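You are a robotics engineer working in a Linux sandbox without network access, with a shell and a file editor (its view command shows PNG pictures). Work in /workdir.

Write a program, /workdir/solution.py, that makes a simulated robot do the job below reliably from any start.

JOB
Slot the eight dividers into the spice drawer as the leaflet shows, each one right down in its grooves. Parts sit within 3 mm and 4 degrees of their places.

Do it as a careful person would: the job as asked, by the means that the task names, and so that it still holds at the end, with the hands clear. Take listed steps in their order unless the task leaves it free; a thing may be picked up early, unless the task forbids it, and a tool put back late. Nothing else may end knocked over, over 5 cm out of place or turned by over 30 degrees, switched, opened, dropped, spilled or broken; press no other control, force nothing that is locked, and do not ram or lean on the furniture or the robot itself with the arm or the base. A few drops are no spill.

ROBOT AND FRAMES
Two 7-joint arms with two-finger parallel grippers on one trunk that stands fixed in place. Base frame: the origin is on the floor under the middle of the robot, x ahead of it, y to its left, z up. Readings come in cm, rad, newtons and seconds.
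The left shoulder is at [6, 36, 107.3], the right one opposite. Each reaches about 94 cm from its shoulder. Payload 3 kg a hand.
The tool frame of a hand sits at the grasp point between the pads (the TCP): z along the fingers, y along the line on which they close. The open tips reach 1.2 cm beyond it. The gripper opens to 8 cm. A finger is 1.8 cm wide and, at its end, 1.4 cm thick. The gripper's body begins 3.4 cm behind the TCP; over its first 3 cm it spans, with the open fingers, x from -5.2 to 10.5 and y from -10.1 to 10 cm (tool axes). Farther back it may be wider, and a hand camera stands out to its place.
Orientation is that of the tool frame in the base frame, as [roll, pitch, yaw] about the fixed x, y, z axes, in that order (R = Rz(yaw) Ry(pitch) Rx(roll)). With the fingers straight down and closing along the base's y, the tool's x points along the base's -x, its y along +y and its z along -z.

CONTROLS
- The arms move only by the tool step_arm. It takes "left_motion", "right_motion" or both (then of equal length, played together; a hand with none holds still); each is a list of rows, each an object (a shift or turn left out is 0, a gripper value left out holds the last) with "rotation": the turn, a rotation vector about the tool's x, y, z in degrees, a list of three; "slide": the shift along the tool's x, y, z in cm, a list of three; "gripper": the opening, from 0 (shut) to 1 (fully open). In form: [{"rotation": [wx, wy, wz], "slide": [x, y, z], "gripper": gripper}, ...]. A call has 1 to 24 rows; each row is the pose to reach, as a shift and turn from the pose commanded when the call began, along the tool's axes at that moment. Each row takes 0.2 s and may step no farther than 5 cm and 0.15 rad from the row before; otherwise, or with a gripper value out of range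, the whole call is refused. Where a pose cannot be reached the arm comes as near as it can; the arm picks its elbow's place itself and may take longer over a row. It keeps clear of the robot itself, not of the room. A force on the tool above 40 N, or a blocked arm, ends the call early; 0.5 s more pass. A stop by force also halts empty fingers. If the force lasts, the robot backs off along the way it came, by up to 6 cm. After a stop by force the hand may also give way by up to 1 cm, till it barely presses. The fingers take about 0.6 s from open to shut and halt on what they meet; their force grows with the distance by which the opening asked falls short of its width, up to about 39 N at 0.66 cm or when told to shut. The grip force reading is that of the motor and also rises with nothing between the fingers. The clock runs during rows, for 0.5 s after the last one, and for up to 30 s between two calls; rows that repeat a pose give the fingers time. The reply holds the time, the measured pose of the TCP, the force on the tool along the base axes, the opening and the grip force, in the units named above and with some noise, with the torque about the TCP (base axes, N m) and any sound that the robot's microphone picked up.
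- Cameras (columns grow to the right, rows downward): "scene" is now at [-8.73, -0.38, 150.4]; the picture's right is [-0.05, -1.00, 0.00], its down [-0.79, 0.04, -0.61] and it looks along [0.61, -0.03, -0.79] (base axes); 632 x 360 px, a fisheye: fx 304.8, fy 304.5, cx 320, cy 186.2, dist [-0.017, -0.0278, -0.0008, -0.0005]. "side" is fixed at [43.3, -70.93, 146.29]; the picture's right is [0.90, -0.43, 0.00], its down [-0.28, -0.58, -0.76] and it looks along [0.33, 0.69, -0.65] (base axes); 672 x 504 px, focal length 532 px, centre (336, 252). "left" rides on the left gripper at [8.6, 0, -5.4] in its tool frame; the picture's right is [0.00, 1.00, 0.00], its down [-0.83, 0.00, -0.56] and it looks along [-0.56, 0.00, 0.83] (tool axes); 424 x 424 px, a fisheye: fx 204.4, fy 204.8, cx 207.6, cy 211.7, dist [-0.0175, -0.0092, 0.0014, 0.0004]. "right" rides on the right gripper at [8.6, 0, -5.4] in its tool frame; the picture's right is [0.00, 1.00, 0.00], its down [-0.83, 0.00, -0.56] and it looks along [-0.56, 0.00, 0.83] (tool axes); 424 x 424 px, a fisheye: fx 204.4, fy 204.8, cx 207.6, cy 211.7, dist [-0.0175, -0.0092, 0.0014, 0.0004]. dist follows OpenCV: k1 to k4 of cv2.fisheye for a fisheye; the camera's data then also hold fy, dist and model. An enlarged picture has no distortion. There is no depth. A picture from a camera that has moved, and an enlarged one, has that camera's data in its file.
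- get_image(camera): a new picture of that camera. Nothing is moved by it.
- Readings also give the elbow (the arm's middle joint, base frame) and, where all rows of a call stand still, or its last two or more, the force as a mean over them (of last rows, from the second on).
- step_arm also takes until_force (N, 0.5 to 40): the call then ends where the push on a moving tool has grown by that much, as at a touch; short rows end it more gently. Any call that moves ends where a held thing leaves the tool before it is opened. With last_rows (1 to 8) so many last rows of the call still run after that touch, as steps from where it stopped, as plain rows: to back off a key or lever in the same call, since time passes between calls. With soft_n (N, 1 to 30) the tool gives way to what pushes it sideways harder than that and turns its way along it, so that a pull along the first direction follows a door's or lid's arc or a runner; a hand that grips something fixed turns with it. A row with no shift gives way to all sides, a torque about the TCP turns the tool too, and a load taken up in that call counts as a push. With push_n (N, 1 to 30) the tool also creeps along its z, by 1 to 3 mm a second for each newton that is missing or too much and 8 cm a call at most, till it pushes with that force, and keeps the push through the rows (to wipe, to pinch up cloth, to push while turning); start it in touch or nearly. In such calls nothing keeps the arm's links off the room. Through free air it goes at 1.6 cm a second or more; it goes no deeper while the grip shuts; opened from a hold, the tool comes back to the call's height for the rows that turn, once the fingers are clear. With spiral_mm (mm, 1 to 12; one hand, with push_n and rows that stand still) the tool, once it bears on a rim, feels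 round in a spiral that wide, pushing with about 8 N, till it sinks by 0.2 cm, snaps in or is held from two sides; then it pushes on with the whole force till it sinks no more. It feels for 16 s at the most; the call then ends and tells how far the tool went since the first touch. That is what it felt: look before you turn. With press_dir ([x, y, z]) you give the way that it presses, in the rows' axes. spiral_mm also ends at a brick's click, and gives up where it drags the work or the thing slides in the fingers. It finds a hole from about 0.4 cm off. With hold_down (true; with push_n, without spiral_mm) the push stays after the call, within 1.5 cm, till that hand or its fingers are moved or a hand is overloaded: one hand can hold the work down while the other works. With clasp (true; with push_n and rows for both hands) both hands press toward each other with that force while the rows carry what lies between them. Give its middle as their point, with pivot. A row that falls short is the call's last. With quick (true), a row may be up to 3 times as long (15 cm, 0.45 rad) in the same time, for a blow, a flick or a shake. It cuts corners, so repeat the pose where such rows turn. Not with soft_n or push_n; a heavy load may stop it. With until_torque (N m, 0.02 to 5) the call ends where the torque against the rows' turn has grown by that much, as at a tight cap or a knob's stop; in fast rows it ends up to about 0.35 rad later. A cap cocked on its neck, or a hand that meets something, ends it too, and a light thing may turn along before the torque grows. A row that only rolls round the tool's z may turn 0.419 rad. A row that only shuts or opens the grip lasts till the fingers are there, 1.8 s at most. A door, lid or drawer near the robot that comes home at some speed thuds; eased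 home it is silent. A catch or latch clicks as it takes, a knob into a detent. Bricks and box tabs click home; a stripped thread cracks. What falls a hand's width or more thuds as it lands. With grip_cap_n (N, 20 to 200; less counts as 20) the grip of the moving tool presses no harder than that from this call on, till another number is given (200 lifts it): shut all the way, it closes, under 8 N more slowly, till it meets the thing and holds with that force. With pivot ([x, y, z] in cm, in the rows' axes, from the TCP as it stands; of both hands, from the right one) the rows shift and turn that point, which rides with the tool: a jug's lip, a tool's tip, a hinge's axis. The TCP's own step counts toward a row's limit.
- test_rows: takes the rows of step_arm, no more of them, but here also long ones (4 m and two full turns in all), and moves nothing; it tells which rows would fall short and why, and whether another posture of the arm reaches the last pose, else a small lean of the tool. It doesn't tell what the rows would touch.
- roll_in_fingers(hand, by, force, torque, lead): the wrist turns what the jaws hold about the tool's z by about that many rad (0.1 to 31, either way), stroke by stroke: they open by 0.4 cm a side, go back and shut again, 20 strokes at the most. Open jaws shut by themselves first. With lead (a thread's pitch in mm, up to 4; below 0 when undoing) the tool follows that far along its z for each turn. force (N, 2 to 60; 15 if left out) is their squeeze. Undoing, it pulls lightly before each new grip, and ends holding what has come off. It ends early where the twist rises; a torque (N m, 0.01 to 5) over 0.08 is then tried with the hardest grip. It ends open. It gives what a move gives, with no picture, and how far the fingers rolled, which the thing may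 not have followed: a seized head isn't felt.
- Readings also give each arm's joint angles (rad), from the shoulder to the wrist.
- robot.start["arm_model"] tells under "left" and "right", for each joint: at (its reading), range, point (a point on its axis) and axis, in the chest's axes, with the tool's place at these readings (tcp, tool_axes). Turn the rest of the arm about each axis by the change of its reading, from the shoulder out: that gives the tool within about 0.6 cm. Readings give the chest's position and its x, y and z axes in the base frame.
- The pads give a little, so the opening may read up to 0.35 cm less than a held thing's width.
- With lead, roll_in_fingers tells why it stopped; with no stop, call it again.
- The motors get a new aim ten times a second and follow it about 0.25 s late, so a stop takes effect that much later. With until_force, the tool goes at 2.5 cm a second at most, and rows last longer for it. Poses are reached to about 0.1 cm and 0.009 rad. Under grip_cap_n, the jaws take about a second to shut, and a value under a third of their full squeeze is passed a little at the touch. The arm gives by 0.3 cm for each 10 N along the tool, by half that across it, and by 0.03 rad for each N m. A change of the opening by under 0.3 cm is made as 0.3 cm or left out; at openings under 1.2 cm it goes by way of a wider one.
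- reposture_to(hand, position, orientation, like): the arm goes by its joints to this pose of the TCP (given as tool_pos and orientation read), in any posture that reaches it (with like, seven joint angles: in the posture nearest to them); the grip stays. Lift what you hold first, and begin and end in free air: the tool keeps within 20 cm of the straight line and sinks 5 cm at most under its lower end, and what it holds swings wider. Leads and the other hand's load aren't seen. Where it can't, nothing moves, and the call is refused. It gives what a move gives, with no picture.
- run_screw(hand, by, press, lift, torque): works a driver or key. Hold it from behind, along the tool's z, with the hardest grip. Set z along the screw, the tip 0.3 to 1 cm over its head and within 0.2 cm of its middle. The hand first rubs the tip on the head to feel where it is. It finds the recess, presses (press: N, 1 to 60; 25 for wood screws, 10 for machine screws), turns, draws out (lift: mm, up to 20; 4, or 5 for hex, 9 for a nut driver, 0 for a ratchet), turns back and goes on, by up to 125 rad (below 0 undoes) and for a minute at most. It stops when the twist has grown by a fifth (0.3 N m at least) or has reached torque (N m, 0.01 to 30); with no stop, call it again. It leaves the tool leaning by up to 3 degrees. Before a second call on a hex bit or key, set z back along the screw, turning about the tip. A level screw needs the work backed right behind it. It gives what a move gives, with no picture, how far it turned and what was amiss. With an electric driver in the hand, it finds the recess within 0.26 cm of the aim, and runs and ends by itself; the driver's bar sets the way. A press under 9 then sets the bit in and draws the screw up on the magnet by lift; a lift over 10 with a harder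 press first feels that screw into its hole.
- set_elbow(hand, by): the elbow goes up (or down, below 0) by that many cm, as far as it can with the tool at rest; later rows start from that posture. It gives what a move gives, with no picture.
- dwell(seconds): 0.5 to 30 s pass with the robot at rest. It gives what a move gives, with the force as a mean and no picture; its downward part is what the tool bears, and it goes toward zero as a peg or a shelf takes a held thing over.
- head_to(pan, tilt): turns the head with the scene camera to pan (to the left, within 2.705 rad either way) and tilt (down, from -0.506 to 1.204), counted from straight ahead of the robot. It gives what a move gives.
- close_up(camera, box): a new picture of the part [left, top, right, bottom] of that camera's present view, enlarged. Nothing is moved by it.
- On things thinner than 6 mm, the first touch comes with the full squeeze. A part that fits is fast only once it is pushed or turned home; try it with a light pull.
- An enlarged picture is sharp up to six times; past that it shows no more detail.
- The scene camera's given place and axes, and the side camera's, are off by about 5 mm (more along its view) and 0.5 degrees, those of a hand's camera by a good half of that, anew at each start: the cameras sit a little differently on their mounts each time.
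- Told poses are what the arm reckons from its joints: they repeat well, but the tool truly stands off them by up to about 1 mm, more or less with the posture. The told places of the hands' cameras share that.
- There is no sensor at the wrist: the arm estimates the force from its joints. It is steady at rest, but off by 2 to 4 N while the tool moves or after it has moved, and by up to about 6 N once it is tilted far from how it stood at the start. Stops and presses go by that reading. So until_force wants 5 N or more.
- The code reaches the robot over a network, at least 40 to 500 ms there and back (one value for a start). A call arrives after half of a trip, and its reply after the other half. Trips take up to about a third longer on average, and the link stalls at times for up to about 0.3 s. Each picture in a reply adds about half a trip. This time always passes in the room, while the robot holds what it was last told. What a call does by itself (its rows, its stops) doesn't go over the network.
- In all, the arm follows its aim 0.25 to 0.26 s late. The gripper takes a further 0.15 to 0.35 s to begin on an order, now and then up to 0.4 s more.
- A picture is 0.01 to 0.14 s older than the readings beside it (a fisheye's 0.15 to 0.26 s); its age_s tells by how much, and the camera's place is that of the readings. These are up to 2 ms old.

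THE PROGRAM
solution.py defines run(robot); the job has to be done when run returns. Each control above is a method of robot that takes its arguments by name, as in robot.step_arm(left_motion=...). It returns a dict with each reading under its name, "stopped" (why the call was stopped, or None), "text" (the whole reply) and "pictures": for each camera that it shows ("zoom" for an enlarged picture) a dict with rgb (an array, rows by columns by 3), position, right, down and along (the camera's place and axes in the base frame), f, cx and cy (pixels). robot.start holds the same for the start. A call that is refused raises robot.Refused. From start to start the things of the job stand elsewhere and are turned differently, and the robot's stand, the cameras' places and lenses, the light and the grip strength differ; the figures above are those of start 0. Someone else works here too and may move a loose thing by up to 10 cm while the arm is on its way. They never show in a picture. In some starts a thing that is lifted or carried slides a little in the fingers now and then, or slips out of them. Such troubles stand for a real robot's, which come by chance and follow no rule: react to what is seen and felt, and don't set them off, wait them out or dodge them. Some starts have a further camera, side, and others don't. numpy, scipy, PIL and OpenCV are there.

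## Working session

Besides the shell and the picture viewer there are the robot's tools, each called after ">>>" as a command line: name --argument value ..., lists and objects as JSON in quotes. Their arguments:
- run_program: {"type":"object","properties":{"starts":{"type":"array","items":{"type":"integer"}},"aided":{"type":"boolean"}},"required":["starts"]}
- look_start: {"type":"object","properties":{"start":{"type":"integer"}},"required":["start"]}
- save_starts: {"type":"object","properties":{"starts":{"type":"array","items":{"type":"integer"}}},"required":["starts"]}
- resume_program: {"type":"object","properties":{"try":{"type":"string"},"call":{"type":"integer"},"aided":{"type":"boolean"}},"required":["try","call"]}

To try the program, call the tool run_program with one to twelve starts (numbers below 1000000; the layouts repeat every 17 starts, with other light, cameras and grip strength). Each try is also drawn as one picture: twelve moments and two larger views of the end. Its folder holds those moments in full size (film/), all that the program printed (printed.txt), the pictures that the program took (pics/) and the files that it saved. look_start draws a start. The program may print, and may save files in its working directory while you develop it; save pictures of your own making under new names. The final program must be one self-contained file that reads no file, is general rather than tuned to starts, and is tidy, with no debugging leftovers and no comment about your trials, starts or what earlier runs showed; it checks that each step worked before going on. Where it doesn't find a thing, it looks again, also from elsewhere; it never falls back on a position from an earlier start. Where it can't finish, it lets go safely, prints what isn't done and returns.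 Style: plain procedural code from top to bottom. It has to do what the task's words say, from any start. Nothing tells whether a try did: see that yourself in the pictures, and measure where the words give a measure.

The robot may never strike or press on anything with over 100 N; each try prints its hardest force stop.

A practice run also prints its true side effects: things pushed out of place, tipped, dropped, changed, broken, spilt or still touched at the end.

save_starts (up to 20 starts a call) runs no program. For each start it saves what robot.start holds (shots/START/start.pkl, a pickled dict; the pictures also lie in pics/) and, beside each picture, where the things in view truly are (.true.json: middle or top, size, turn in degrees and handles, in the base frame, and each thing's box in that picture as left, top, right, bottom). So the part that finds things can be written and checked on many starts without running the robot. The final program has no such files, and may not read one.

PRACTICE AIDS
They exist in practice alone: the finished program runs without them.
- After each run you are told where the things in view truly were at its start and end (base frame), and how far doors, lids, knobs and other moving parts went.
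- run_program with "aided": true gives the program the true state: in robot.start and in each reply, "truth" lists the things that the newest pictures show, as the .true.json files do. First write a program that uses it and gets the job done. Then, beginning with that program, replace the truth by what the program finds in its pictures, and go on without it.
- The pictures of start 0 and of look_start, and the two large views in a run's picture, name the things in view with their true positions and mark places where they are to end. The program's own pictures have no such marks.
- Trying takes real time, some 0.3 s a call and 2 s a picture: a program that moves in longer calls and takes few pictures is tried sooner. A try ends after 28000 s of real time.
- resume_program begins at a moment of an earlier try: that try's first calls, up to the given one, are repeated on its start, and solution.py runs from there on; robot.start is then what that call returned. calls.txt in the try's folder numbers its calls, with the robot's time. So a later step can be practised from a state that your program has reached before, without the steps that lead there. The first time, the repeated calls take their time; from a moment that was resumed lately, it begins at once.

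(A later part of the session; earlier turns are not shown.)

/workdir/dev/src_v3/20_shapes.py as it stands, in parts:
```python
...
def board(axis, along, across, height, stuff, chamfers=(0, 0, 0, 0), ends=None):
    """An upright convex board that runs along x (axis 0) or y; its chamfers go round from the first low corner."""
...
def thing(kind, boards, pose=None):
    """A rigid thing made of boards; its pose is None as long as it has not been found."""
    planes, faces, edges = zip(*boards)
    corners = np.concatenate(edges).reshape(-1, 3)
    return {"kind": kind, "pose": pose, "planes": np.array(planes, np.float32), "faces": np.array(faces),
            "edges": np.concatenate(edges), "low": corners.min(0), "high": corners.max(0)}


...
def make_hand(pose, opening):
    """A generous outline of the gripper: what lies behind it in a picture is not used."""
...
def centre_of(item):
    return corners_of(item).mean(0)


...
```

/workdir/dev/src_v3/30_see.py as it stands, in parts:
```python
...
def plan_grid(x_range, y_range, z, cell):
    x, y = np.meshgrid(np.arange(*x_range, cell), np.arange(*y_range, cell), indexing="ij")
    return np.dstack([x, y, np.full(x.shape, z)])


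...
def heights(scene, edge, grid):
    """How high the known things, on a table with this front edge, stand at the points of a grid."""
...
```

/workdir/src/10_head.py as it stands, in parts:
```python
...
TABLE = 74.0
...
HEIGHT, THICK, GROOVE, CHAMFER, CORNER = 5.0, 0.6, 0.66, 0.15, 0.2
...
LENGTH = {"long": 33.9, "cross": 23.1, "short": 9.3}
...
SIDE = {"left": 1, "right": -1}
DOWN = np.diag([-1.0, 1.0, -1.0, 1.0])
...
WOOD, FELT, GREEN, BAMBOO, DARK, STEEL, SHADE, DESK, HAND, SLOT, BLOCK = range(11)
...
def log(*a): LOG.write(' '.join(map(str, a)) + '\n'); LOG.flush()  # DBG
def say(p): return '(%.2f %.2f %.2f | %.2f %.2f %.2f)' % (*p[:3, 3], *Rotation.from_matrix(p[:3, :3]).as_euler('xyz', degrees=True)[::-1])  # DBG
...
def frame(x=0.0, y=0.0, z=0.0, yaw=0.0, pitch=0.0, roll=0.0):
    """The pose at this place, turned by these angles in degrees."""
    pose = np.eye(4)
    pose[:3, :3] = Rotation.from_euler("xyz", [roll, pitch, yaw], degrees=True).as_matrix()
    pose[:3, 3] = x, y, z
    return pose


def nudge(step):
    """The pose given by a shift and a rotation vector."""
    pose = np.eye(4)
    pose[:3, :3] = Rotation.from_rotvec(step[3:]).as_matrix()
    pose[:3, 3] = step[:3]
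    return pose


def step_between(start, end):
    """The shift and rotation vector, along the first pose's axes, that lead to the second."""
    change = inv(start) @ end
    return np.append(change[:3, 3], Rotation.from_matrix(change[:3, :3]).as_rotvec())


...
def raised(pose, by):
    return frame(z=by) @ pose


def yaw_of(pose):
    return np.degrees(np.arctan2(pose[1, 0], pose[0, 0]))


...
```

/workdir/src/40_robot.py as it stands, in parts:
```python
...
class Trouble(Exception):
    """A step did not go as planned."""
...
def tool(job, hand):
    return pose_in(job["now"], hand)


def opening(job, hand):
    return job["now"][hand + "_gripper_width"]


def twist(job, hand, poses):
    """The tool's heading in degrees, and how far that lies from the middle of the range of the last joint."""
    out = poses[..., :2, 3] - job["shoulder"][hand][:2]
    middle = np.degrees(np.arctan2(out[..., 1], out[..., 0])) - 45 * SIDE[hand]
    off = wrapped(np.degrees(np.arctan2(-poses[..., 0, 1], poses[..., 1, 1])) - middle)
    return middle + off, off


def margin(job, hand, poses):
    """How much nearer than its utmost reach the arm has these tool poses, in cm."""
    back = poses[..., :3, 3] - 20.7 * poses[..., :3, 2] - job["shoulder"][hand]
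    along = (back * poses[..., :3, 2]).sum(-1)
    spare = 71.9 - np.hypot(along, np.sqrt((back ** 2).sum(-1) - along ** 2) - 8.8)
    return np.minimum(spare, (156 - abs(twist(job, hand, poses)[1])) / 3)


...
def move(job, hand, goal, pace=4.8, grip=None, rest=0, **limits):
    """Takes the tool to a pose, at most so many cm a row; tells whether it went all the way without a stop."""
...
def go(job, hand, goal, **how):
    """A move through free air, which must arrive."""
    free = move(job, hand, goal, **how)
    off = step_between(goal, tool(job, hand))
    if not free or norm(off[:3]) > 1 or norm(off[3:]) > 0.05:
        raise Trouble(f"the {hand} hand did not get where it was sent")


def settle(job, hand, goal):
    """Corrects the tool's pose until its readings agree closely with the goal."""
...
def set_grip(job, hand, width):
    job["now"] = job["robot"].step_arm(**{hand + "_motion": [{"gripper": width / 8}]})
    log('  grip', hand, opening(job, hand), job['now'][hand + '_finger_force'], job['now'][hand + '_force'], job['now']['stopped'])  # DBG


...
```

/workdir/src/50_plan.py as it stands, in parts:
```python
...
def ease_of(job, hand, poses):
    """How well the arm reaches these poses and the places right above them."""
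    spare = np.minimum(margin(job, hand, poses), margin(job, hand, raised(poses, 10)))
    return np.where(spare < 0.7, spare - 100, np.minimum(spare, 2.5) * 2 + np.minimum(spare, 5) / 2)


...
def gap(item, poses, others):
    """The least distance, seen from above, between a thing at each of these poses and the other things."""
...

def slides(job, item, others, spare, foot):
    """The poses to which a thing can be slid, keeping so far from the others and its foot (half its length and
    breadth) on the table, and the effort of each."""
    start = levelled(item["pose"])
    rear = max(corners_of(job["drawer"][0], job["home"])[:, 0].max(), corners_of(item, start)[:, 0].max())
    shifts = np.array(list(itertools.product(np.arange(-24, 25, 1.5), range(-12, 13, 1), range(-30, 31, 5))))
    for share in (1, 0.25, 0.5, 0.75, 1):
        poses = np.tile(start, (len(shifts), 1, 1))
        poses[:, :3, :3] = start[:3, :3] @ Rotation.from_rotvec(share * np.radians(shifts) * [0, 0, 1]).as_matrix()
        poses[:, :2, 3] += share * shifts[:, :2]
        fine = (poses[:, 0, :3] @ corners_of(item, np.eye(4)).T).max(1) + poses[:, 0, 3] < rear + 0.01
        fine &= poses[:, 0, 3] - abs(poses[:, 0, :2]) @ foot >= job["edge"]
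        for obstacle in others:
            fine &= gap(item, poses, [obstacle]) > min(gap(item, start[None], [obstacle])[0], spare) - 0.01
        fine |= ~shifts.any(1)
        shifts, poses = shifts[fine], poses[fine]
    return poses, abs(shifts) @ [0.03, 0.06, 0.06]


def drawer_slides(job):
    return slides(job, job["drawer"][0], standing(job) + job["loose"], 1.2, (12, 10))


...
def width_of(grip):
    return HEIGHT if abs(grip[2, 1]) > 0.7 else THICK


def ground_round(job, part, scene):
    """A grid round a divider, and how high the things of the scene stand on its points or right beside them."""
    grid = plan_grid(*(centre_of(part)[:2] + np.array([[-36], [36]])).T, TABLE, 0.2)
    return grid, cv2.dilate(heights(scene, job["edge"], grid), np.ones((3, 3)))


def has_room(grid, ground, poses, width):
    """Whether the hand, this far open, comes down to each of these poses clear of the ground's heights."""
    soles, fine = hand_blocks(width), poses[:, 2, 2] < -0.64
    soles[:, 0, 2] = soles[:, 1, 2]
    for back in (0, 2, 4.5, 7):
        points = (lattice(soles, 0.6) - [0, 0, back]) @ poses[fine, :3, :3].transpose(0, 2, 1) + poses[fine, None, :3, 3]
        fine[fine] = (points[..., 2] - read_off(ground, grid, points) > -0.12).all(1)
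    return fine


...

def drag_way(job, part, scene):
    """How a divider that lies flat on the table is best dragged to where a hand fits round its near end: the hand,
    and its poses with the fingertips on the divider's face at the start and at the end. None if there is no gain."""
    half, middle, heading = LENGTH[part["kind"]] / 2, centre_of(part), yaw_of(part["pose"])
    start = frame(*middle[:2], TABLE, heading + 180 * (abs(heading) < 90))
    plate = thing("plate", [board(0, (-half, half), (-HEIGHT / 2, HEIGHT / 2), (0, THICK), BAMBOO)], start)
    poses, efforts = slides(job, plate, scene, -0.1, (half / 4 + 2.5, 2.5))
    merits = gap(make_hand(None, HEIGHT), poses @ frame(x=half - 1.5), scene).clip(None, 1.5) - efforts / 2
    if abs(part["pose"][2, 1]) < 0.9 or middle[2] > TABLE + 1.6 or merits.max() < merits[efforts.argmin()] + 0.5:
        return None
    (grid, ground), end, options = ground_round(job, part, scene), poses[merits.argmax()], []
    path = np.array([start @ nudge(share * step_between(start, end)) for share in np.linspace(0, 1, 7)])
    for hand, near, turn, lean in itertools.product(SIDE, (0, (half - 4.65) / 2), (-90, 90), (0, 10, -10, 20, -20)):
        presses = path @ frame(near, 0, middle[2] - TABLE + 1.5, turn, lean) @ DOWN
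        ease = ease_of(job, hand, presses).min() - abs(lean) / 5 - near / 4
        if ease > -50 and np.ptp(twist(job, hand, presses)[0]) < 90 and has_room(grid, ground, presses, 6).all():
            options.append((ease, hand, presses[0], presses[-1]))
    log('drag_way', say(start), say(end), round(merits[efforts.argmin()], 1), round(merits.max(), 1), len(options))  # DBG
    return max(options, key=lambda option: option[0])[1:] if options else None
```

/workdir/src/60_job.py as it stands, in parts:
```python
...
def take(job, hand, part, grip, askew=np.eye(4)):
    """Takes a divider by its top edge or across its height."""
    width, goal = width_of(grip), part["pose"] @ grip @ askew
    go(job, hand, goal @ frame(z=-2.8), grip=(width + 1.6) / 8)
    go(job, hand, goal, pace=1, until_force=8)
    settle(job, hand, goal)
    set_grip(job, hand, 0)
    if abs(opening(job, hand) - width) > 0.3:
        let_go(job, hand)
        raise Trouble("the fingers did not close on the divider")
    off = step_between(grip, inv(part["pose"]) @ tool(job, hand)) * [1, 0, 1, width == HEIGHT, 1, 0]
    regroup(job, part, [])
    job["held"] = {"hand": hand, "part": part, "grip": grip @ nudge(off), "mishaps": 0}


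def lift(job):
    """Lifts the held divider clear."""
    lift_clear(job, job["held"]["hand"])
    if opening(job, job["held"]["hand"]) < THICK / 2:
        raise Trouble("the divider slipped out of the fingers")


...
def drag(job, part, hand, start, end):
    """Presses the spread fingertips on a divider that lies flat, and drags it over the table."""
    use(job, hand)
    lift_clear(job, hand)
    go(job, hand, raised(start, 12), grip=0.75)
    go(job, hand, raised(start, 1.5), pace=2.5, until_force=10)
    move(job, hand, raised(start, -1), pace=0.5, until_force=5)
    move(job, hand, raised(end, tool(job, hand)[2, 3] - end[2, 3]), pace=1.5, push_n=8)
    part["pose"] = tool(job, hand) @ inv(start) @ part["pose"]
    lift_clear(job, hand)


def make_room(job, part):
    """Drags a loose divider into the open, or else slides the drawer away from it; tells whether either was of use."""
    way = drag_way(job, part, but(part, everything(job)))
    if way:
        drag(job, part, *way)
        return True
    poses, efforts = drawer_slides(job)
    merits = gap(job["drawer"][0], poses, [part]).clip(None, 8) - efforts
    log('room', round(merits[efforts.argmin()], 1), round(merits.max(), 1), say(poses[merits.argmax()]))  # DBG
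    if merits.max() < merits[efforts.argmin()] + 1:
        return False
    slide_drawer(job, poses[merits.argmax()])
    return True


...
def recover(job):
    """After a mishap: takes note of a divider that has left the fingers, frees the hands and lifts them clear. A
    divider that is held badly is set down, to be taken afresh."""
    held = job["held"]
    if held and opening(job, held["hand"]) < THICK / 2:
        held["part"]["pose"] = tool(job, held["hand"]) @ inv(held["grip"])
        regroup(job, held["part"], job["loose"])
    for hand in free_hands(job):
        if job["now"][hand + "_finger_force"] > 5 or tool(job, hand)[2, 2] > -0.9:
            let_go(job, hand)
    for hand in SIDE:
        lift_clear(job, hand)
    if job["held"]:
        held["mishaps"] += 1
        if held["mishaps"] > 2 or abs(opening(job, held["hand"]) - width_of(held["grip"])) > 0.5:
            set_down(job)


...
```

View /workdir/view/a.png

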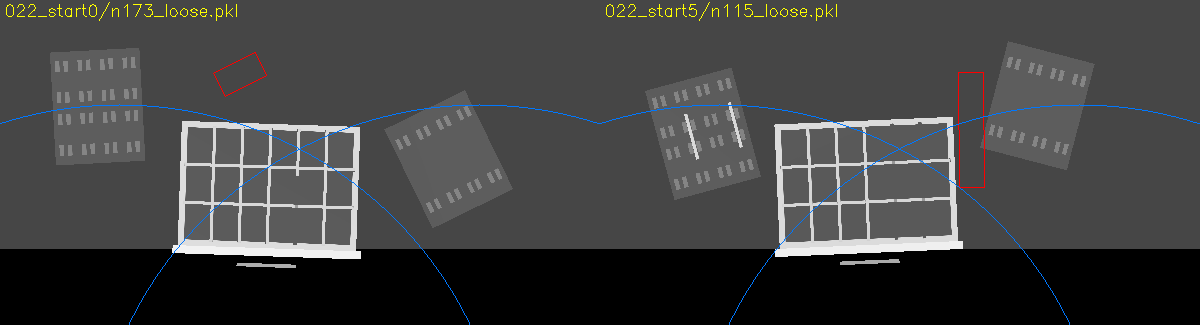

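```bash
cd /workdir; for r in 13 14 2; do echo == $r; grep -v "flips\|tried\|locate" runs/022_start$r/log.txt | grep -B5 "TROUBLE the .* hand did not" | cut -c1-330; done; echo; grep -h -B3 -A1 "above 40\|40 N" runs/022_start14/log.txt | cut -c1-300 | head -20
```

```text
== 13
  move right (82.11 -17.66 89.00 | -173.98 12.12 0.31) err [-0.08 -0.11  0.06  0.49 -0.55 -0.48] [-0.6, 2.9, -3.0] [-0.44, -0.03, -0.03] 2.81 0.1 J [0.  0.9 0.3] T 426.1 None 
  move right (82.11 -17.66 82.11 | -173.98 12.12 0.31) err [ 0.05  0.03 -0.04 -0.36  0.15  0.21] [-2.8, 2.8, -2.9] [-0.34, -0.38, 0.02] 2.81 0.0 J [0.1 1.  0.2] T 427.8 None 
closer 0.96 [ 0.02 -0.    0.01  0.56 -0.03  0.07]
  move right (82.97 -17.57 78.01 | -173.93 12.08 0.64) err [-0.01  0.03 -0.04  0.19  0.22  0.29] [-2.3, 2.5, -1.0] [-0.23, -0.24, 0.1] 6.6 0.1 J [0.1 1.1 0.2] T 429.6 None 
  move right (83.55 -17.54 75.28 | -173.93 12.08 0.64) err [ 0.04 -0.   -0.16  0.04  0.02 -0.39] [-2.4, 1.3, -0.2] [-0.17, -0.16, 0.09] 6.6 0.1 J [0.1 1.2 0.2] T 432.0 stopped in row 5 (right hand): the force on the tool changed by as much as was asked; the commanded pose now lies on the row's line, as far along as the tool got 
TROUBLE the right hand did not get where it was sent
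--
  move right (83.50 -17.52 75.45 | -173.74 12.27 1.32) err [-0.04 -0.04 -0.07 -0.3   0.39 -0.26] [-5.6, 0.9, 3.0] [-0.13, -0.06, 0.12] 6.6 0.2 J [0.1 1.2 0.2] T 478.4 None 
  move right (83.50 -17.52 75.45 | -173.74 12.27 1.32) err [-0.04 -0.02 -0.03  0.32  0.08  0.12] [-4.7, 2.5, 2.2] [-0.06, -0.03, 0.19] 6.6 0.4 J [0.1 1.2 0.2] T 479.3 None 
  grip right 4.88 40.9 [-1.1, 2.4, 0.2] None
  move right (83.62 -17.59 87.90 | -174.21 12.38 1.47) err [-0.11 -0.02  0.13  0.   -0.1  -0.  ] [-2.6, 3.0, -3.1] [-0.32, -0.2, -0.01] 4.88 41.1 J [0.1 0.9 0.2] T 483.8 None 
  move right (71.77 -1.43 95.61 | -174.21 12.32 1.47) err [ 1.66  3.55  2.14 -0.24  0.29  0.2 ] [-2.8, 2.2, -1.4] [-0.4, -0.25, -0.14] 0.0 31.4 J [0.3 0.7 0.2] T 486.3 stopped in row 8 (right hand): the held thing left the tool; the commanded pose is now the measured one 
TROUBLE the right hand did not get where it was sent
== 14
  move right (50.16 -20.97 89.00 | -162.60 11.89 -0.13) err [ 0.02  0.12  0.08  0.38  0.74 -0.24] [1.7, 1.0, -0.7] [-0.1, 0.36, 0.04] 2.81 0.0 J [-0.5  0.1  0.8] T 881.6 None 
  move right (50.16 -20.97 82.13 | -162.60 11.89 -0.13) err [-0.04 -0.02  0.02  0.36 -0.16 -0.14] [1.0, 1.3, -0.8] [-0.14, 0.23, 0.04] 2.81 0.2 J [-0.2  0.3  0.4] T 883.4 None 
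closer 0.98 [-0.01  0.01  0.02 -0.17 -0.02  0.  ]
  move right (50.97 -20.68 78.02 | -162.57 11.89 -0.04) err [ 0.02  0.   -0.05 -0.66  0.15 -0.28] [1.8, 0.4, -0.8] [-0.12, 0.26, 0.05] 6.59 0.1 J [0.  0.4 0.2] T 885.5 None 
  move right (51.52 -20.50 75.28 | -162.57 11.89 -0.04) err [-0.07  0.01 -0.09  0.09  0.14  0.01] [0.2, 1.2, 0.3] [-0.29, 0.19, 0.02] 6.59 0.2 J [0.1 0.5 0. ] T 887.8 stopped in row 5 (right hand): the force on the tool passed its limit at 40 N (the readings are from after the stop); the commanded pose is now the measured one 
TROUBLE the right hand did not get where it was sent
== 2
  move right (77.64 -23.78 81.78 | 10.97 0.07 0.54) err [ 0.06  0.01 -0.06  0.58  0.28  0.28] [-2.8, -0.2, 0.0] [0.11, -0.15, -0.24] 2.2 0.1 J [-0.2  0.9  0.5] T 465.6 None 
  move right (77.63 -23.75 78.98 | 10.97 0.07 0.54) err [-0.    0.02  0.05 -0.22  0.08  0.28] [-3.2, 0.5, 3.2] [0.04, -0.27, -0.19] 2.2 0.1 J [-0.2  1.   0.5] T 467.4 None 
  grip right 0.6 30.1 [-2.1, 2.1, 3.6] None
  move right (77.73 -23.73 87.90 | 10.81 -0.29 0.61) err [ 0.01 -0.01 -0.02  0.    0.   -0.  ] [-2.8, -0.1, -0.9] [0.03, -0.23, -0.28] 0.6 29.4 J [-0.2  0.8  0.5] T 470.3 None 
  move right (56.72 19.95 87.82 | 2.34 -0.22 -0.05) err [-1.497e+01 -3.488e+01  6.000e-02 -7.900e-01  2.000e-02 -1.177e+01] [-2.1, 0.4, 0.4] [0.11, -0.12, -0.31] 0.0 23.3 J [-0.1  0.8  0.6] T 472.2 stopped in row 7 (right hand): the held thing left the tool; the commanded pose is now the measured one 
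TROUBLE the right hand did not get where it was sent

   flips [15.7 14.7 -0.2 -0.2]
closer 0.98 [-0.01  0.01  0.02 -0.17 -0.02  0.  ]
  move right (50.97 -20.68 78.02 | -162.57 11.89 -0.04) err [ 0.02  0.   -0.05 -0.66  0.15 -0.28] [1.8, 0.4, -0.8] [-0.12, 0.26, 0.05] 6.59 0.1 J [0.  0.4 0.2] T 885.5 None 
  move right (51.52 -20.50 75.28 | -162.57 11.89 -0.04) err [-0.07  0.01 -0.09  0.09  0.14  0.01] [0.2, 1.2, 0.3] [-0.29, 0.19, 0.02] 6.59 0.2 J [0.1 0.5 0. ] T 887.8 stopped in row 5 (right hand): the force on the tool passed its limit at 40 N (the readings are from after the stop); the commanded p
TROUBLE the right hand did not get where it was sent
```

```bash
cd /workdir; for r in 0 8 14; do echo == $r; grep -v "flips\|tried\|locate" runs/022_start$r/log.txt | grep -A40 "^drag_way.* [1-9][0-9]*$" | grep "^drag_way\|^loose\| 7[56]\.[0-9][0-9] |.* [56]\.[0-9]* [0-9.]* J" | cut -c1-300 | head -12; done
```

```text
== 0
drag_way (69.92 -18.15 74.00 | -161.79 0.00 0.00) (63.92 -21.15 74.00 | -156.79 0.00 0.00) -5.3 0.7 12
  move right (69.92 -18.15 75.27 | 108.21 0.00 0.00) err [-0.01 -0.08 -1.25  0.56 -0.3  -0.19] [0.8, 2.0, -0.6] [-0.19, -0.13, 0.03] 6.01 0.9 J [ 0.3  0.8 -0. ] T 370.9 stopped in row 6 (right hand): the force on the tool changed by as much as was asked; the commanded pose now lies on the row's line
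  move right (63.92 -21.15 76.52 | 113.21 0.00 0.00) err [ 0.01 -0.13  0.73  0.06  0.2   0.53] [4.0, 3.5, 6.3] [-0.08, 0.14, -0.01] 5.98 0.0 J [0.3 0.7 0. ] T 372.9 None 
loose cross 1.64 (66.13 -20.37 74.25 | 26.37 0.11 -89.38) [([66.2, -20.3, 74.3], 27.0, 90)]
  move right (56.84 -25.00 75.33 | 26.42 0.14 -0.09) err [-0.02 -0.11 -0.02 -0.31  0.05 -0.15] [-0.6, 0.1, -0.1] [-0.02, -0.23, 0.0] 6.59 0.0 J [ 0.5  0.6 -0.2] T 415.6 None 
  move right (56.84 -25.00 75.33 | 26.42 0.14 -0.09) err [ 0.02  0.05 -0.04  0.6   0.55  0.75] [0.2, -0.4, -0.5] [0.05, -0.11, -0.02] 6.59 0.0 J [ 0.5  0.6 -0.2] T 416.4 None 
  move right (56.84 -25.00 75.33 | 26.42 0.14 -0.09) err [-0.06 -0.01 -0.03  0.01 -0.65 -0.15] [-0.2, -0.8, -0.4] [0.1, -0.14, -0.02] 6.59 0.1 J [ 0.5  0.6 -0.2] T 417.1 None 
  move right (56.84 -25.00 75.33 | 26.42 0.14 -0.09) err [ 0.02  0.04  0.04 -0.31  0.15 -0.15] [0.1, -0.2, -0.9] [0.11, -0.15, -0.07] 6.59 0.1 J [ 0.5  0.6 -0.2] T 417.9 None 
drag_way (72.05 -18.64 74.00 | -154.39 0.00 0.00) (63.05 -22.64 74.00 | -154.39 0.00 0.00) -7.6 1.2 12
  move right (68.94 -20.13 75.27 | 115.61 0.00 0.00) err [ 0.08 -0.09 -1.34 -0.16 -0.    0.22] [0.1, 1.5, -0.4] [-0.17, 0.01, 0.08] 6.01 0.1 J [0.1 0.8 0.1] T 541.6 stopped in row 6 (right hand): the force on the tool changed by as much as was asked; the commanded pose now lies on the row's line, as
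  move right (59.94 -24.13 76.61 | 115.61 0.00 0.00) err [-0.09 -0.14  0.13  0.16  0.2   0.02] [4.4, 1.6, 7.3] [-0.01, -0.02, -0.07] 5.98 0.0 J [0.1 0.6 0.1] T 544.1 None 
loose cross 1.45 (63.30 -22.47 74.76 | -154.68 0.02 102.55) [([63.3, -22.3, 74.8], 25.0, 102)]
== 8
drag_way (73.92 -14.32 74.00 | -172.34 0.00 0.00) (63.42 -20.32 74.00 | -157.34 0.00 0.00) -6.7 0.7 10
  move right (63.42 -20.32 75.82 | 112.66 0.00 0.00) err [-0.16 -0.26  0.   -0.06 -0.    0.48] [3.3, 3.1, 7.3] [-0.24, 0.33, 0.0] 5.93 0.0 J [-0.3  0.8  0.5] T 493.3 None 
loose cross 1.43 (63.43 -20.20 74.31 | -157.76 0.05 90.41) [([63.4, -20.1, 74.3], 22.0, 90)]
  move right (53.82 -24.16 75.32 | 22.32 -0.06 -0.08) err [0.03 0.07 0.   0.22 0.51 0.19] [-0.5, 1.6, -1.4] [-0.21, -0.06, -0.03] 6.6 0.0 J [-0.1  0.5  0.2] T 542.9 None 
  move right (53.82 -24.16 75.32 | 22.32 -0.06 -0.08) err [-0.08  0.   -0.02 -0.3  -0.79  0.2 ] [0.2, 1.3, -1.1] [-0.2, 0.05, -0.06] 6.6 0.0 J [-0.1  0.5  0.2] T 544.0 None 
  move right (53.82 -24.16 75.32 | 22.32 -0.06 -0.08) err [ 0.03  0.    0.    0.22  0.51 -0.61] [0.0, 2.4, -0.7] [-0.28, -0.11, 0.06] 6.6 0.0 J [-0.1  0.5  0.2] T 545.0 None 
  move right (53.82 -24.16 75.32 | 22.32 -0.06 -0.08) err [ 0.03 -0.01 -0.01  0.22  0.41  0.19] [-0.4, 2.2, -0.7] [-0.33, -0.03, 0.03] 6.6 0.1 J [-0.1  0.5  0.2] T 546.1 None 
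drag_way (74.07 -15.25 74.00 | -176.53 0.00 0.00) (65.07 -20.25 74.00 | -156.53 0.00 0.00) -6.4 0.6 10
  move right (65.07 -20.25 75.82 | 113.47 0.00 0.00) err [-0.17 -0.21 -0.01  0.26  0.    0.78] [2.5, 4.4, 7.3] [-0.37, 0.38, -0.03] 5.93 0.0 J [-0.6  1.1  0.9] T 697.8 None 
loose cross 1.51 (65.22 -20.06 74.29 | 21.91 -0.17 89.83) [([65.2, -19.9, 74.3], 22.0, 90)]
  move right (59.94 -22.19 75.34 | 21.92 -0.07 -0.55) err [ 0.03 -0.07  0.04  0.3  -0.07  0.4 ] [-0.6, 1.5, -0.1] [-0.22, -0.07, 0.02] 6.6 0.0 J [-0.5  0.8  0.7] T 743.2 None 
  move right (59.94 -22.19 75.34 | 21.92 -0.07 -0.55) err [-0.01  0.06  0.02  0.3  -0.07  0.4 ] [-0.3, 1.4, -0.6] [-0.25, -0.04, -0.01] 6.6 0.1 J [-0.5  0.8  0.7] T 744.3 None 
== 14
drag_way (65.39 26.04 74.00 | -172.48 0.00 0.00) (59.39 26.04 74.00 | 177.52 0.00 0.00) -6.7 -1.4 9
  move left (59.39 26.04 75.75 | -92.48 0.00 0.00) err [-0.11  0.26 -0.01 -0.04 -0.2  -0.64] [3.2, -1.3, 6.5] [0.27, 0.13, 0.06] 5.97 0.0 J [-0.1  0.6  0.3] T 175.5 None 
loose long 1.57 (59.37 25.92 74.23 | 178.32 0.07 90.06) [([59.4, 25.9, 74.3], -2.0, 90)]
drag_way (66.62 -18.34 74.00 | -175.66 0.00 0.00) (59.12 -17.34 74.00 | -155.66 0.00 0.00) -2.1 -0.5 14
  move right (66.62 -18.34 75.29 | 94.34 0.00 0.00) err [ 0.02 -0.1  -1.21 -0.16 -0.3   0.2 ] [0.7, 1.0, 1.7] [-0.14, 0.21, -0.04] 5.99 0.2 J [-0.2  0.8  0.5] T 843.0 stopped in row 6 (right hand): the force on the tool changed by as much as was asked; the commanded pose now lies on the row's line, 
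  move right (59.12 -17.34 76.50 | 114.34 0.00 0.00) err [ 0.04 -0.13  0.71  0.06  0.3   0.1 ] [1.2, 2.1, 10.9] [-0.2, 0.27, 0.02] 5.99 0.0 J [-0.2  0.7  0.5] T 845.4 None 
loose cross 1.72 (61.66 -17.34 74.27 | 17.42 0.11 -89.87) [([61.5, -17.5, 74.3], 17.0, 90)]
  move right (51.52 -20.50 75.28 | -162.57 11.89 -0.04) err [-0.07  0.01 -0.09  0.09  0.14  0.01] [0.2, 1.2, 0.3] [-0.29, 0.19, 0.02] 6.59 0.2 J [0.1 0.5 0. ] T 887.8 stopped in row 5 (right hand): the force on the tool passed its limit at 40 N (the readings are from after the stop); the commanded p
loose cross 1.76 (61.66 -17.36 74.27 | 17.53 0.04 -89.97) [([61.5, -17.5, 74.3], 17.0, 90)]
  move right (51.53 -20.52 75.27 | -162.57 11.95 -0.20) err [ 0.    0.06 -0.08 -0.39  0.05 -0.08] [0.3, 1.6, 1.4] [-0.49, 0.35, -0.07] 6.59 0.1 J [0.1 0.5 0.1] T 933.3 None 
  move right (51.53 -20.52 75.27 | -162.57 11.95 -0.20) err [ 0.03  0.04 -0.07 -0.53  0.25  0.12] [1.6, 0.6, 2.1] [-0.57, 0.33, -0.03] 6.62 0.5 J [0.1 0.5 0. ] T 934.2 None 
  move right (51.53 -20.52 75.27 | -162.57 11.95 -0.20) err [ 0.03  0.04 -0.08 -0.21 -0.05  0.12] [1.2, -0.1, 4.9] [-0.53, 0.4, 0.0] 6.62 0.5 J [0.1 0.5 0.1] T 935.2 None 
```

```bash
cd /workdir; python3 - <<'E'
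def sub(f,a,b):
    s=open(f).read(); assert s.count(a)==1,(f,a,s.count(a)); open(f,'w').write(s.replace(a,b))
P,J='src/50_plan.py','src/60_job.py'
sub(P,'''def slides(job, item, others, spare, foot):
    """The poses to which a thing can be slid, keeping so far from the others and its foot (half its length and
    breadth) on the table, and the effort of each."""''','''def slides(job, item, others, foot, slack):
    """The poses to which a thing can be slid, clear of the others but for the slack and with its foot (half length and
    breadth) on the table, and the effort of each."""''')
sub(P,'[obstacle])[0], spare) - 0.01','[obstacle])[0], 1.2) - slack')
sub(P,'job["loose"], 1.2, (12, 10))','job["loose"], (12, 10), 0.01)')
sub(P,'> -0.12).all(1)','> -0.03).all(1)')
s=open(P).read(); a=s.index('def drag_way')
s=s[:a]+'''def drag_way(job, part, scene):
    """How a divider that lies flat is best dragged to where a hand reaches its near end and fits round it: the hand,
    and its poses with the fingertips on the divider's face at the start and at the end. None if nothing is gained."""
    half, middle, heading = LENGTH[part["kind"]] / 2, centre_of(part), yaw_of(part["pose"])
    if abs(part["pose"][2, 1]) < 0.9 or middle[2] > TABLE + 1.6:
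        return None
    start = frame(*middle[:2], TABLE, heading + 180 * (abs(heading) < 90))
    plate = thing("plate", [board(0, (-half, half), (-HEIGHT / 2, HEIGHT / 2), (0, THICK), BAMBOO)], start)
    poses, efforts = slides(job, plate, scene, (half / 4 + 2.5, 2.5), 0.6)
    near_ends = poses @ frame(x=half - 1.5)
    reach = np.max([margin(job, hand, near_ends @ frame(yaw=180, pitch=-24) @ DOWN) for hand in SIDE], axis=0)
    merits = np.minimum(gap(make_hand(None, HEIGHT), near_ends, scene), reach - 3).clip(None, 1.5) - efforts / 2
    grid, ground = ground_round(job, part, scene, 0.6)
    for best in np.argsort(-merits)[:(merits > merits[efforts.argmin()] + 0.5).sum()][:400:25]:
        path = np.array([start @ nudge(share * step_between(start, poses[best])) for share in np.linspace(0, 1, 7)])
        options = []
        for hand, near, turn, lean in itertools.product(SIDE, (0, half / 2 - 2.3), (-90, 90), range(-40, 41, 10)):
            presses = path @ frame(near, 0, middle[2] - TABLE + 1.5, turn, lean) @ DOWN
            ease = ease_of(job, hand, presses).min() - abs(lean) / 5 - near / 4
            if ease > -50 and np.ptp(twist(job, hand, presses)[0]) < 90 and has_room(grid, ground, presses, 6).all():
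                options.append((ease, hand, presses[0], presses[-1]))
        if options:
            log('drag_way', say(start), say(poses[best]), round(merits[efforts.argmin()], 1), round(merits[best], 1), len(options))  # DBG
            return max(options, key=lambda option: option[0])[1:]
    return None


'''
open(P,'w').write(s)
sub(P,'''def ground_round(job, part, scene):
    """A grid round a divider, and how high the things of the scene stand on its points or right beside them."""
    grid = plan_grid(*(centre_of(part)[:2] + np.array([[-36], [36]])).T, TABLE, 0.2)
    return grid, cv2.dilate(heights(scene, job["edge"], grid), np.ones((3, 3)))''','''def ground_round(job, part, scene, beside=0.2):
    """A grid round a divider, and how high the things of the scene stand on its points or so near beside them."""
    grid = plan_grid(*(centre_of(part)[:2] + np.array([[-36], [36]])).T, TABLE, 0.2)
    return grid, cv2.dilate(heights(scene, job["edge"], grid), np.ones((3, 3)), iterations=round(beside / 0.2))''')
sub(J,'''    go(job, hand, raised(start, 1.5), pace=2.5, until_force=10)
    move(job, hand, raised(start, -1), pace=0.5, until_force=5)
    move(job, hand, raised(end, tool(job, hand)[2, 3] - end[2, 3]), pace=1.5, push_n=8)
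''','''    go(job, hand, raised(start, 0.8), pace=2.5, until_force=10)
    press = {"push_n": 8, "press_dir": (-start[2, :3]).tolist()}
    move(job, hand, tool(job, hand), rest=10, **press)
    move(job, hand, raised(end, tool(job, hand)[2, 3] - end[2, 3]), pace=0.8, **press)
''')
sub(J,'''    go(job, hand, goal, pace=1, until_force=8)
    settle(job, hand, goal)
    set_grip(job, hand, 0)
    if abs(opening(job, hand) - width) > 0.3:
        let_go''','''    if move(job, hand, goal, pace=1, until_force=8):
        settle(job, hand, goal)
    if norm(step_between(goal, tool(job, hand))[:3]) > 0.4:
        raise Trouble("the fingers did not get round the divider")
    set_grip(job, hand, 0)
    if abs(opening(job, hand) - width) > 0.3:
        let_go''')
sub(J,'''    if opening(job, job["held"]["hand"]) < THICK / 2:
        raise Trouble("the divider slipped''','''    if abs(opening(job, job["held"]["hand"]) - width_of(job["held"]["grip"])) > 0.3:
        raise Trouble("the divider slipped''')
sub(J,'''    held = job["held"]
    if held and opening''','''    held, job["now"] = job["held"], job["robot"].dwell(seconds=0.5)
    if held and opening''')
sub(J,'merits[efforts.argmin()] + 1:','merits[efforts.argmin()] + 0.7:')
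E
cd dev; export OMP_NUM_THREADS=1; python3 td.py 022 019_start7 019_start8 018_start7| grep -v ^drag_way | cut -c1-200
```

```text
018_start7/n058 [78.3, -17.0, 74.3] 90 right lean 0 ways 48 1.5s
019_start7/n081 [76.5, -16.4, 74.3] 90 right lean 0 ways 16 1.1s
019_start7/n146 [81.6, 32.3, 74.8] 100  0.5s
019_start7/n175 [81.6, 32.3, 74.8] 100 left lean 0 ways 4 0.9s
019_start8/n126 [76.2, 28.1, 74.3] 90  0.6s
019_start8/n151 [76.2, 28.1, 74.3] 90 left lean 20 ways 0 0.7s
022_start0/n074 [69.9, -18.0, 74.8] 104 right lean 0 ways 86 1.8s
022_start0/n077 [66.2, -20.3, 74.3] 90 right lean 0 ways 87 1.8s
022_start0/n095 [72.1, -18.5, 74.8] 104 right lean 0 ways 94 1.9s
022_start0/n098 [63.3, -22.3, 74.8] 102  0.3s
022_start0/n126 [90.0, 11.9, 74.3] 90  0.4s
022_start13/n064 [75.6, -18.3, 74.3] 90 right lean 10 ways 28 1.1s
022_start13/n090 [74.3, -18.5, 74.3] 90 right lean 10 ways 160 2.7s
022_start13/n108 [74.6, -21.7, 74.3] 90 right lean 0 ways 200 3.2s
022_start13/n111 [62.8, -24.7, 74.3] 90  0.3s
022_start13/n117 [61.5, -24.2, 74.3] 90  0.3s
022_start13/n154 [70.2, 25.4, 74.8] 103  0.6s
022_start13/n162 [70.7, 25.0, 74.7] 100 left lean 20 ways 2 0.7s
022_start13/n165 [72.6, 23.9, 74.3] 90 left lean 10 ways 2 0.8s
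022_start13/n168 [77.9, 21.3, 74.3] 90 left lean 10 ways 2 0.8s
022_start14/n022 [65.4, 25.9, 74.3] 90 left lean 0 ways 200 3.3s
022_start14/n025 [59.4, 25.9, 74.3] 90  0.3s
022_start14/n043 [72.2, 26.5, 74.3] 90 left lean 0 ways 200 3.3s
022_start14/n097 [66.5, -18.4, 74.8] 104 right lean 20 ways 200 3.3s
022_start14/n105 [61.5, -17.5, 74.3] 90 right lean 0 ways 94 2.0s
022_start14/n127 [65.9, -17.5, 74.3] 90 right lean 0 ways 124 2.4s
022_start2/n116 [64.6, 30.9, 74.3] 90 left lean 30 ways 0 0.7s
022_start2/n119 [62.9, 31.5, 74.3] 90 left lean 0 ways 0 0.8s
022_start2/n122 [59.0, 33.3, 74.3] 90 left lean 10 ways 5 0.8s
022_start2/n125 [58.1, 34.4, 74.3] 90 left lean 10 ways 3 0.8s
022_start5/n070 [79.1, -14.3, 74.8] 103 right lean 10 ways 200 3.3s
022_start7/n145 [78.5, 31.0, 74.8] 90  0.5s
022_start8/n068 [73.9, -14.2, 74.3] 90 right lean 10 ways 32 1.2s
022_start8/n071 [63.4, -20.1, 74.3] 90  0.3s
022_start8/n089 [74.1, -15.1, 74.3] 90 right lean 0 ways 100 2.1s
022_start8/n092 [65.2, -19.9, 74.3] 90  0.3s
022_start8/n110 [72.8, -19.9, 74.8] 102 right lean 0 ways 26 1.1s
022_start8/n113 [63.8, -21.9, 74.7] 102  0.3s
```

View /workdir/view/a.png

```text
read_image /workdir/view/a.png failed: ret.returncode=1, ret.stderr=b'convert: the picture is 1800x4225 pixels; each side may be at most 4096\n'
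```

```bash
cd /workdir && ls && wc -l src/*.py && cat build.sh && cat dev/tail_drop.py
```

```text
__pycache__
build.sh
dev
pics
runs
shots
solution.py
src
start0
view
  124 src/10_head.py
  104 src/20_shapes.py
  366 src/30_see.py
  165 src/40_robot.py
  259 src/50_plan.py
  497 src/60_job.py
 1515 total
#!/bin/bash
# build.sh dev|final
cd /workdir
if [ "$1" = final ]; then cat src/*.py | grep -v '# DBG$' | python3 -c "import sys,re; sys.stdout.write(re.sub(r'\n{4,}','\n\n\n',sys.stdin.read()).rstrip()+'\n')" > solution.py
else cat src/*.py > solution.py; [ -n "$2" ] && cat "$2" >> solution.py; fi
python3 -m py_compile solution.py && wc -l solution.py


# injects a drop into the first carry of chosen dividers
_rng = np.random.default_rng()
_insert, _rows_to, _plan = insert, rows_to, {"seen": [], "drop": None}
FIRST, RANGE = None, (0.05, 0.5)
def rows_to(job, hand, goal, pace):
    rows, last = _rows_to(job, hand, goal, pace)
    if _plan["drop"] is not None:
        t = np.interp(_plan["drop"], [x * x * (3 - 2 * x) for x in np.linspace(0, 1, 50)], np.linspace(0, 1, 50))
        k = int(np.clip(t * len(rows), 1, len(rows) - 1)); _plan["drop"] = None
        rows = rows[:k + 3]; rows[k] = dict(rows[k], gripper=0.2)
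        job["now"] = job["robot"].step_arm(**{hand + "_motion": rows})
        set_grip(job, hand, 0)
        log('DROPPED at', say(tool(job, hand) @ DOWN))
        raise Trouble("injected drop")
    return rows, last
def insert(job, slot):
    part = job["held"]["part"]
    use(job, job["held"]["hand"])
    if not any(p is part for p in _plan["seen"]):
        _plan["seen"].append(part)
        if len(_plan["seen"]) > _plan["first"] and not job["loose"]: _plan["drop"] = _rng.uniform(*RANGE)
    _insert(job, slot)
_run = run
def run(robot):
    import traceback, builtins
    global print
    print = log
    _plan["first"] = FIRST if FIRST is not None else int(_rng.choice([0, 2, 4, 6]))
    try:
        _run(robot)
    except Exception:
        log(traceback.format_exc()); builtins.print('FAILED', traceback.format_exc()[-200:])
```

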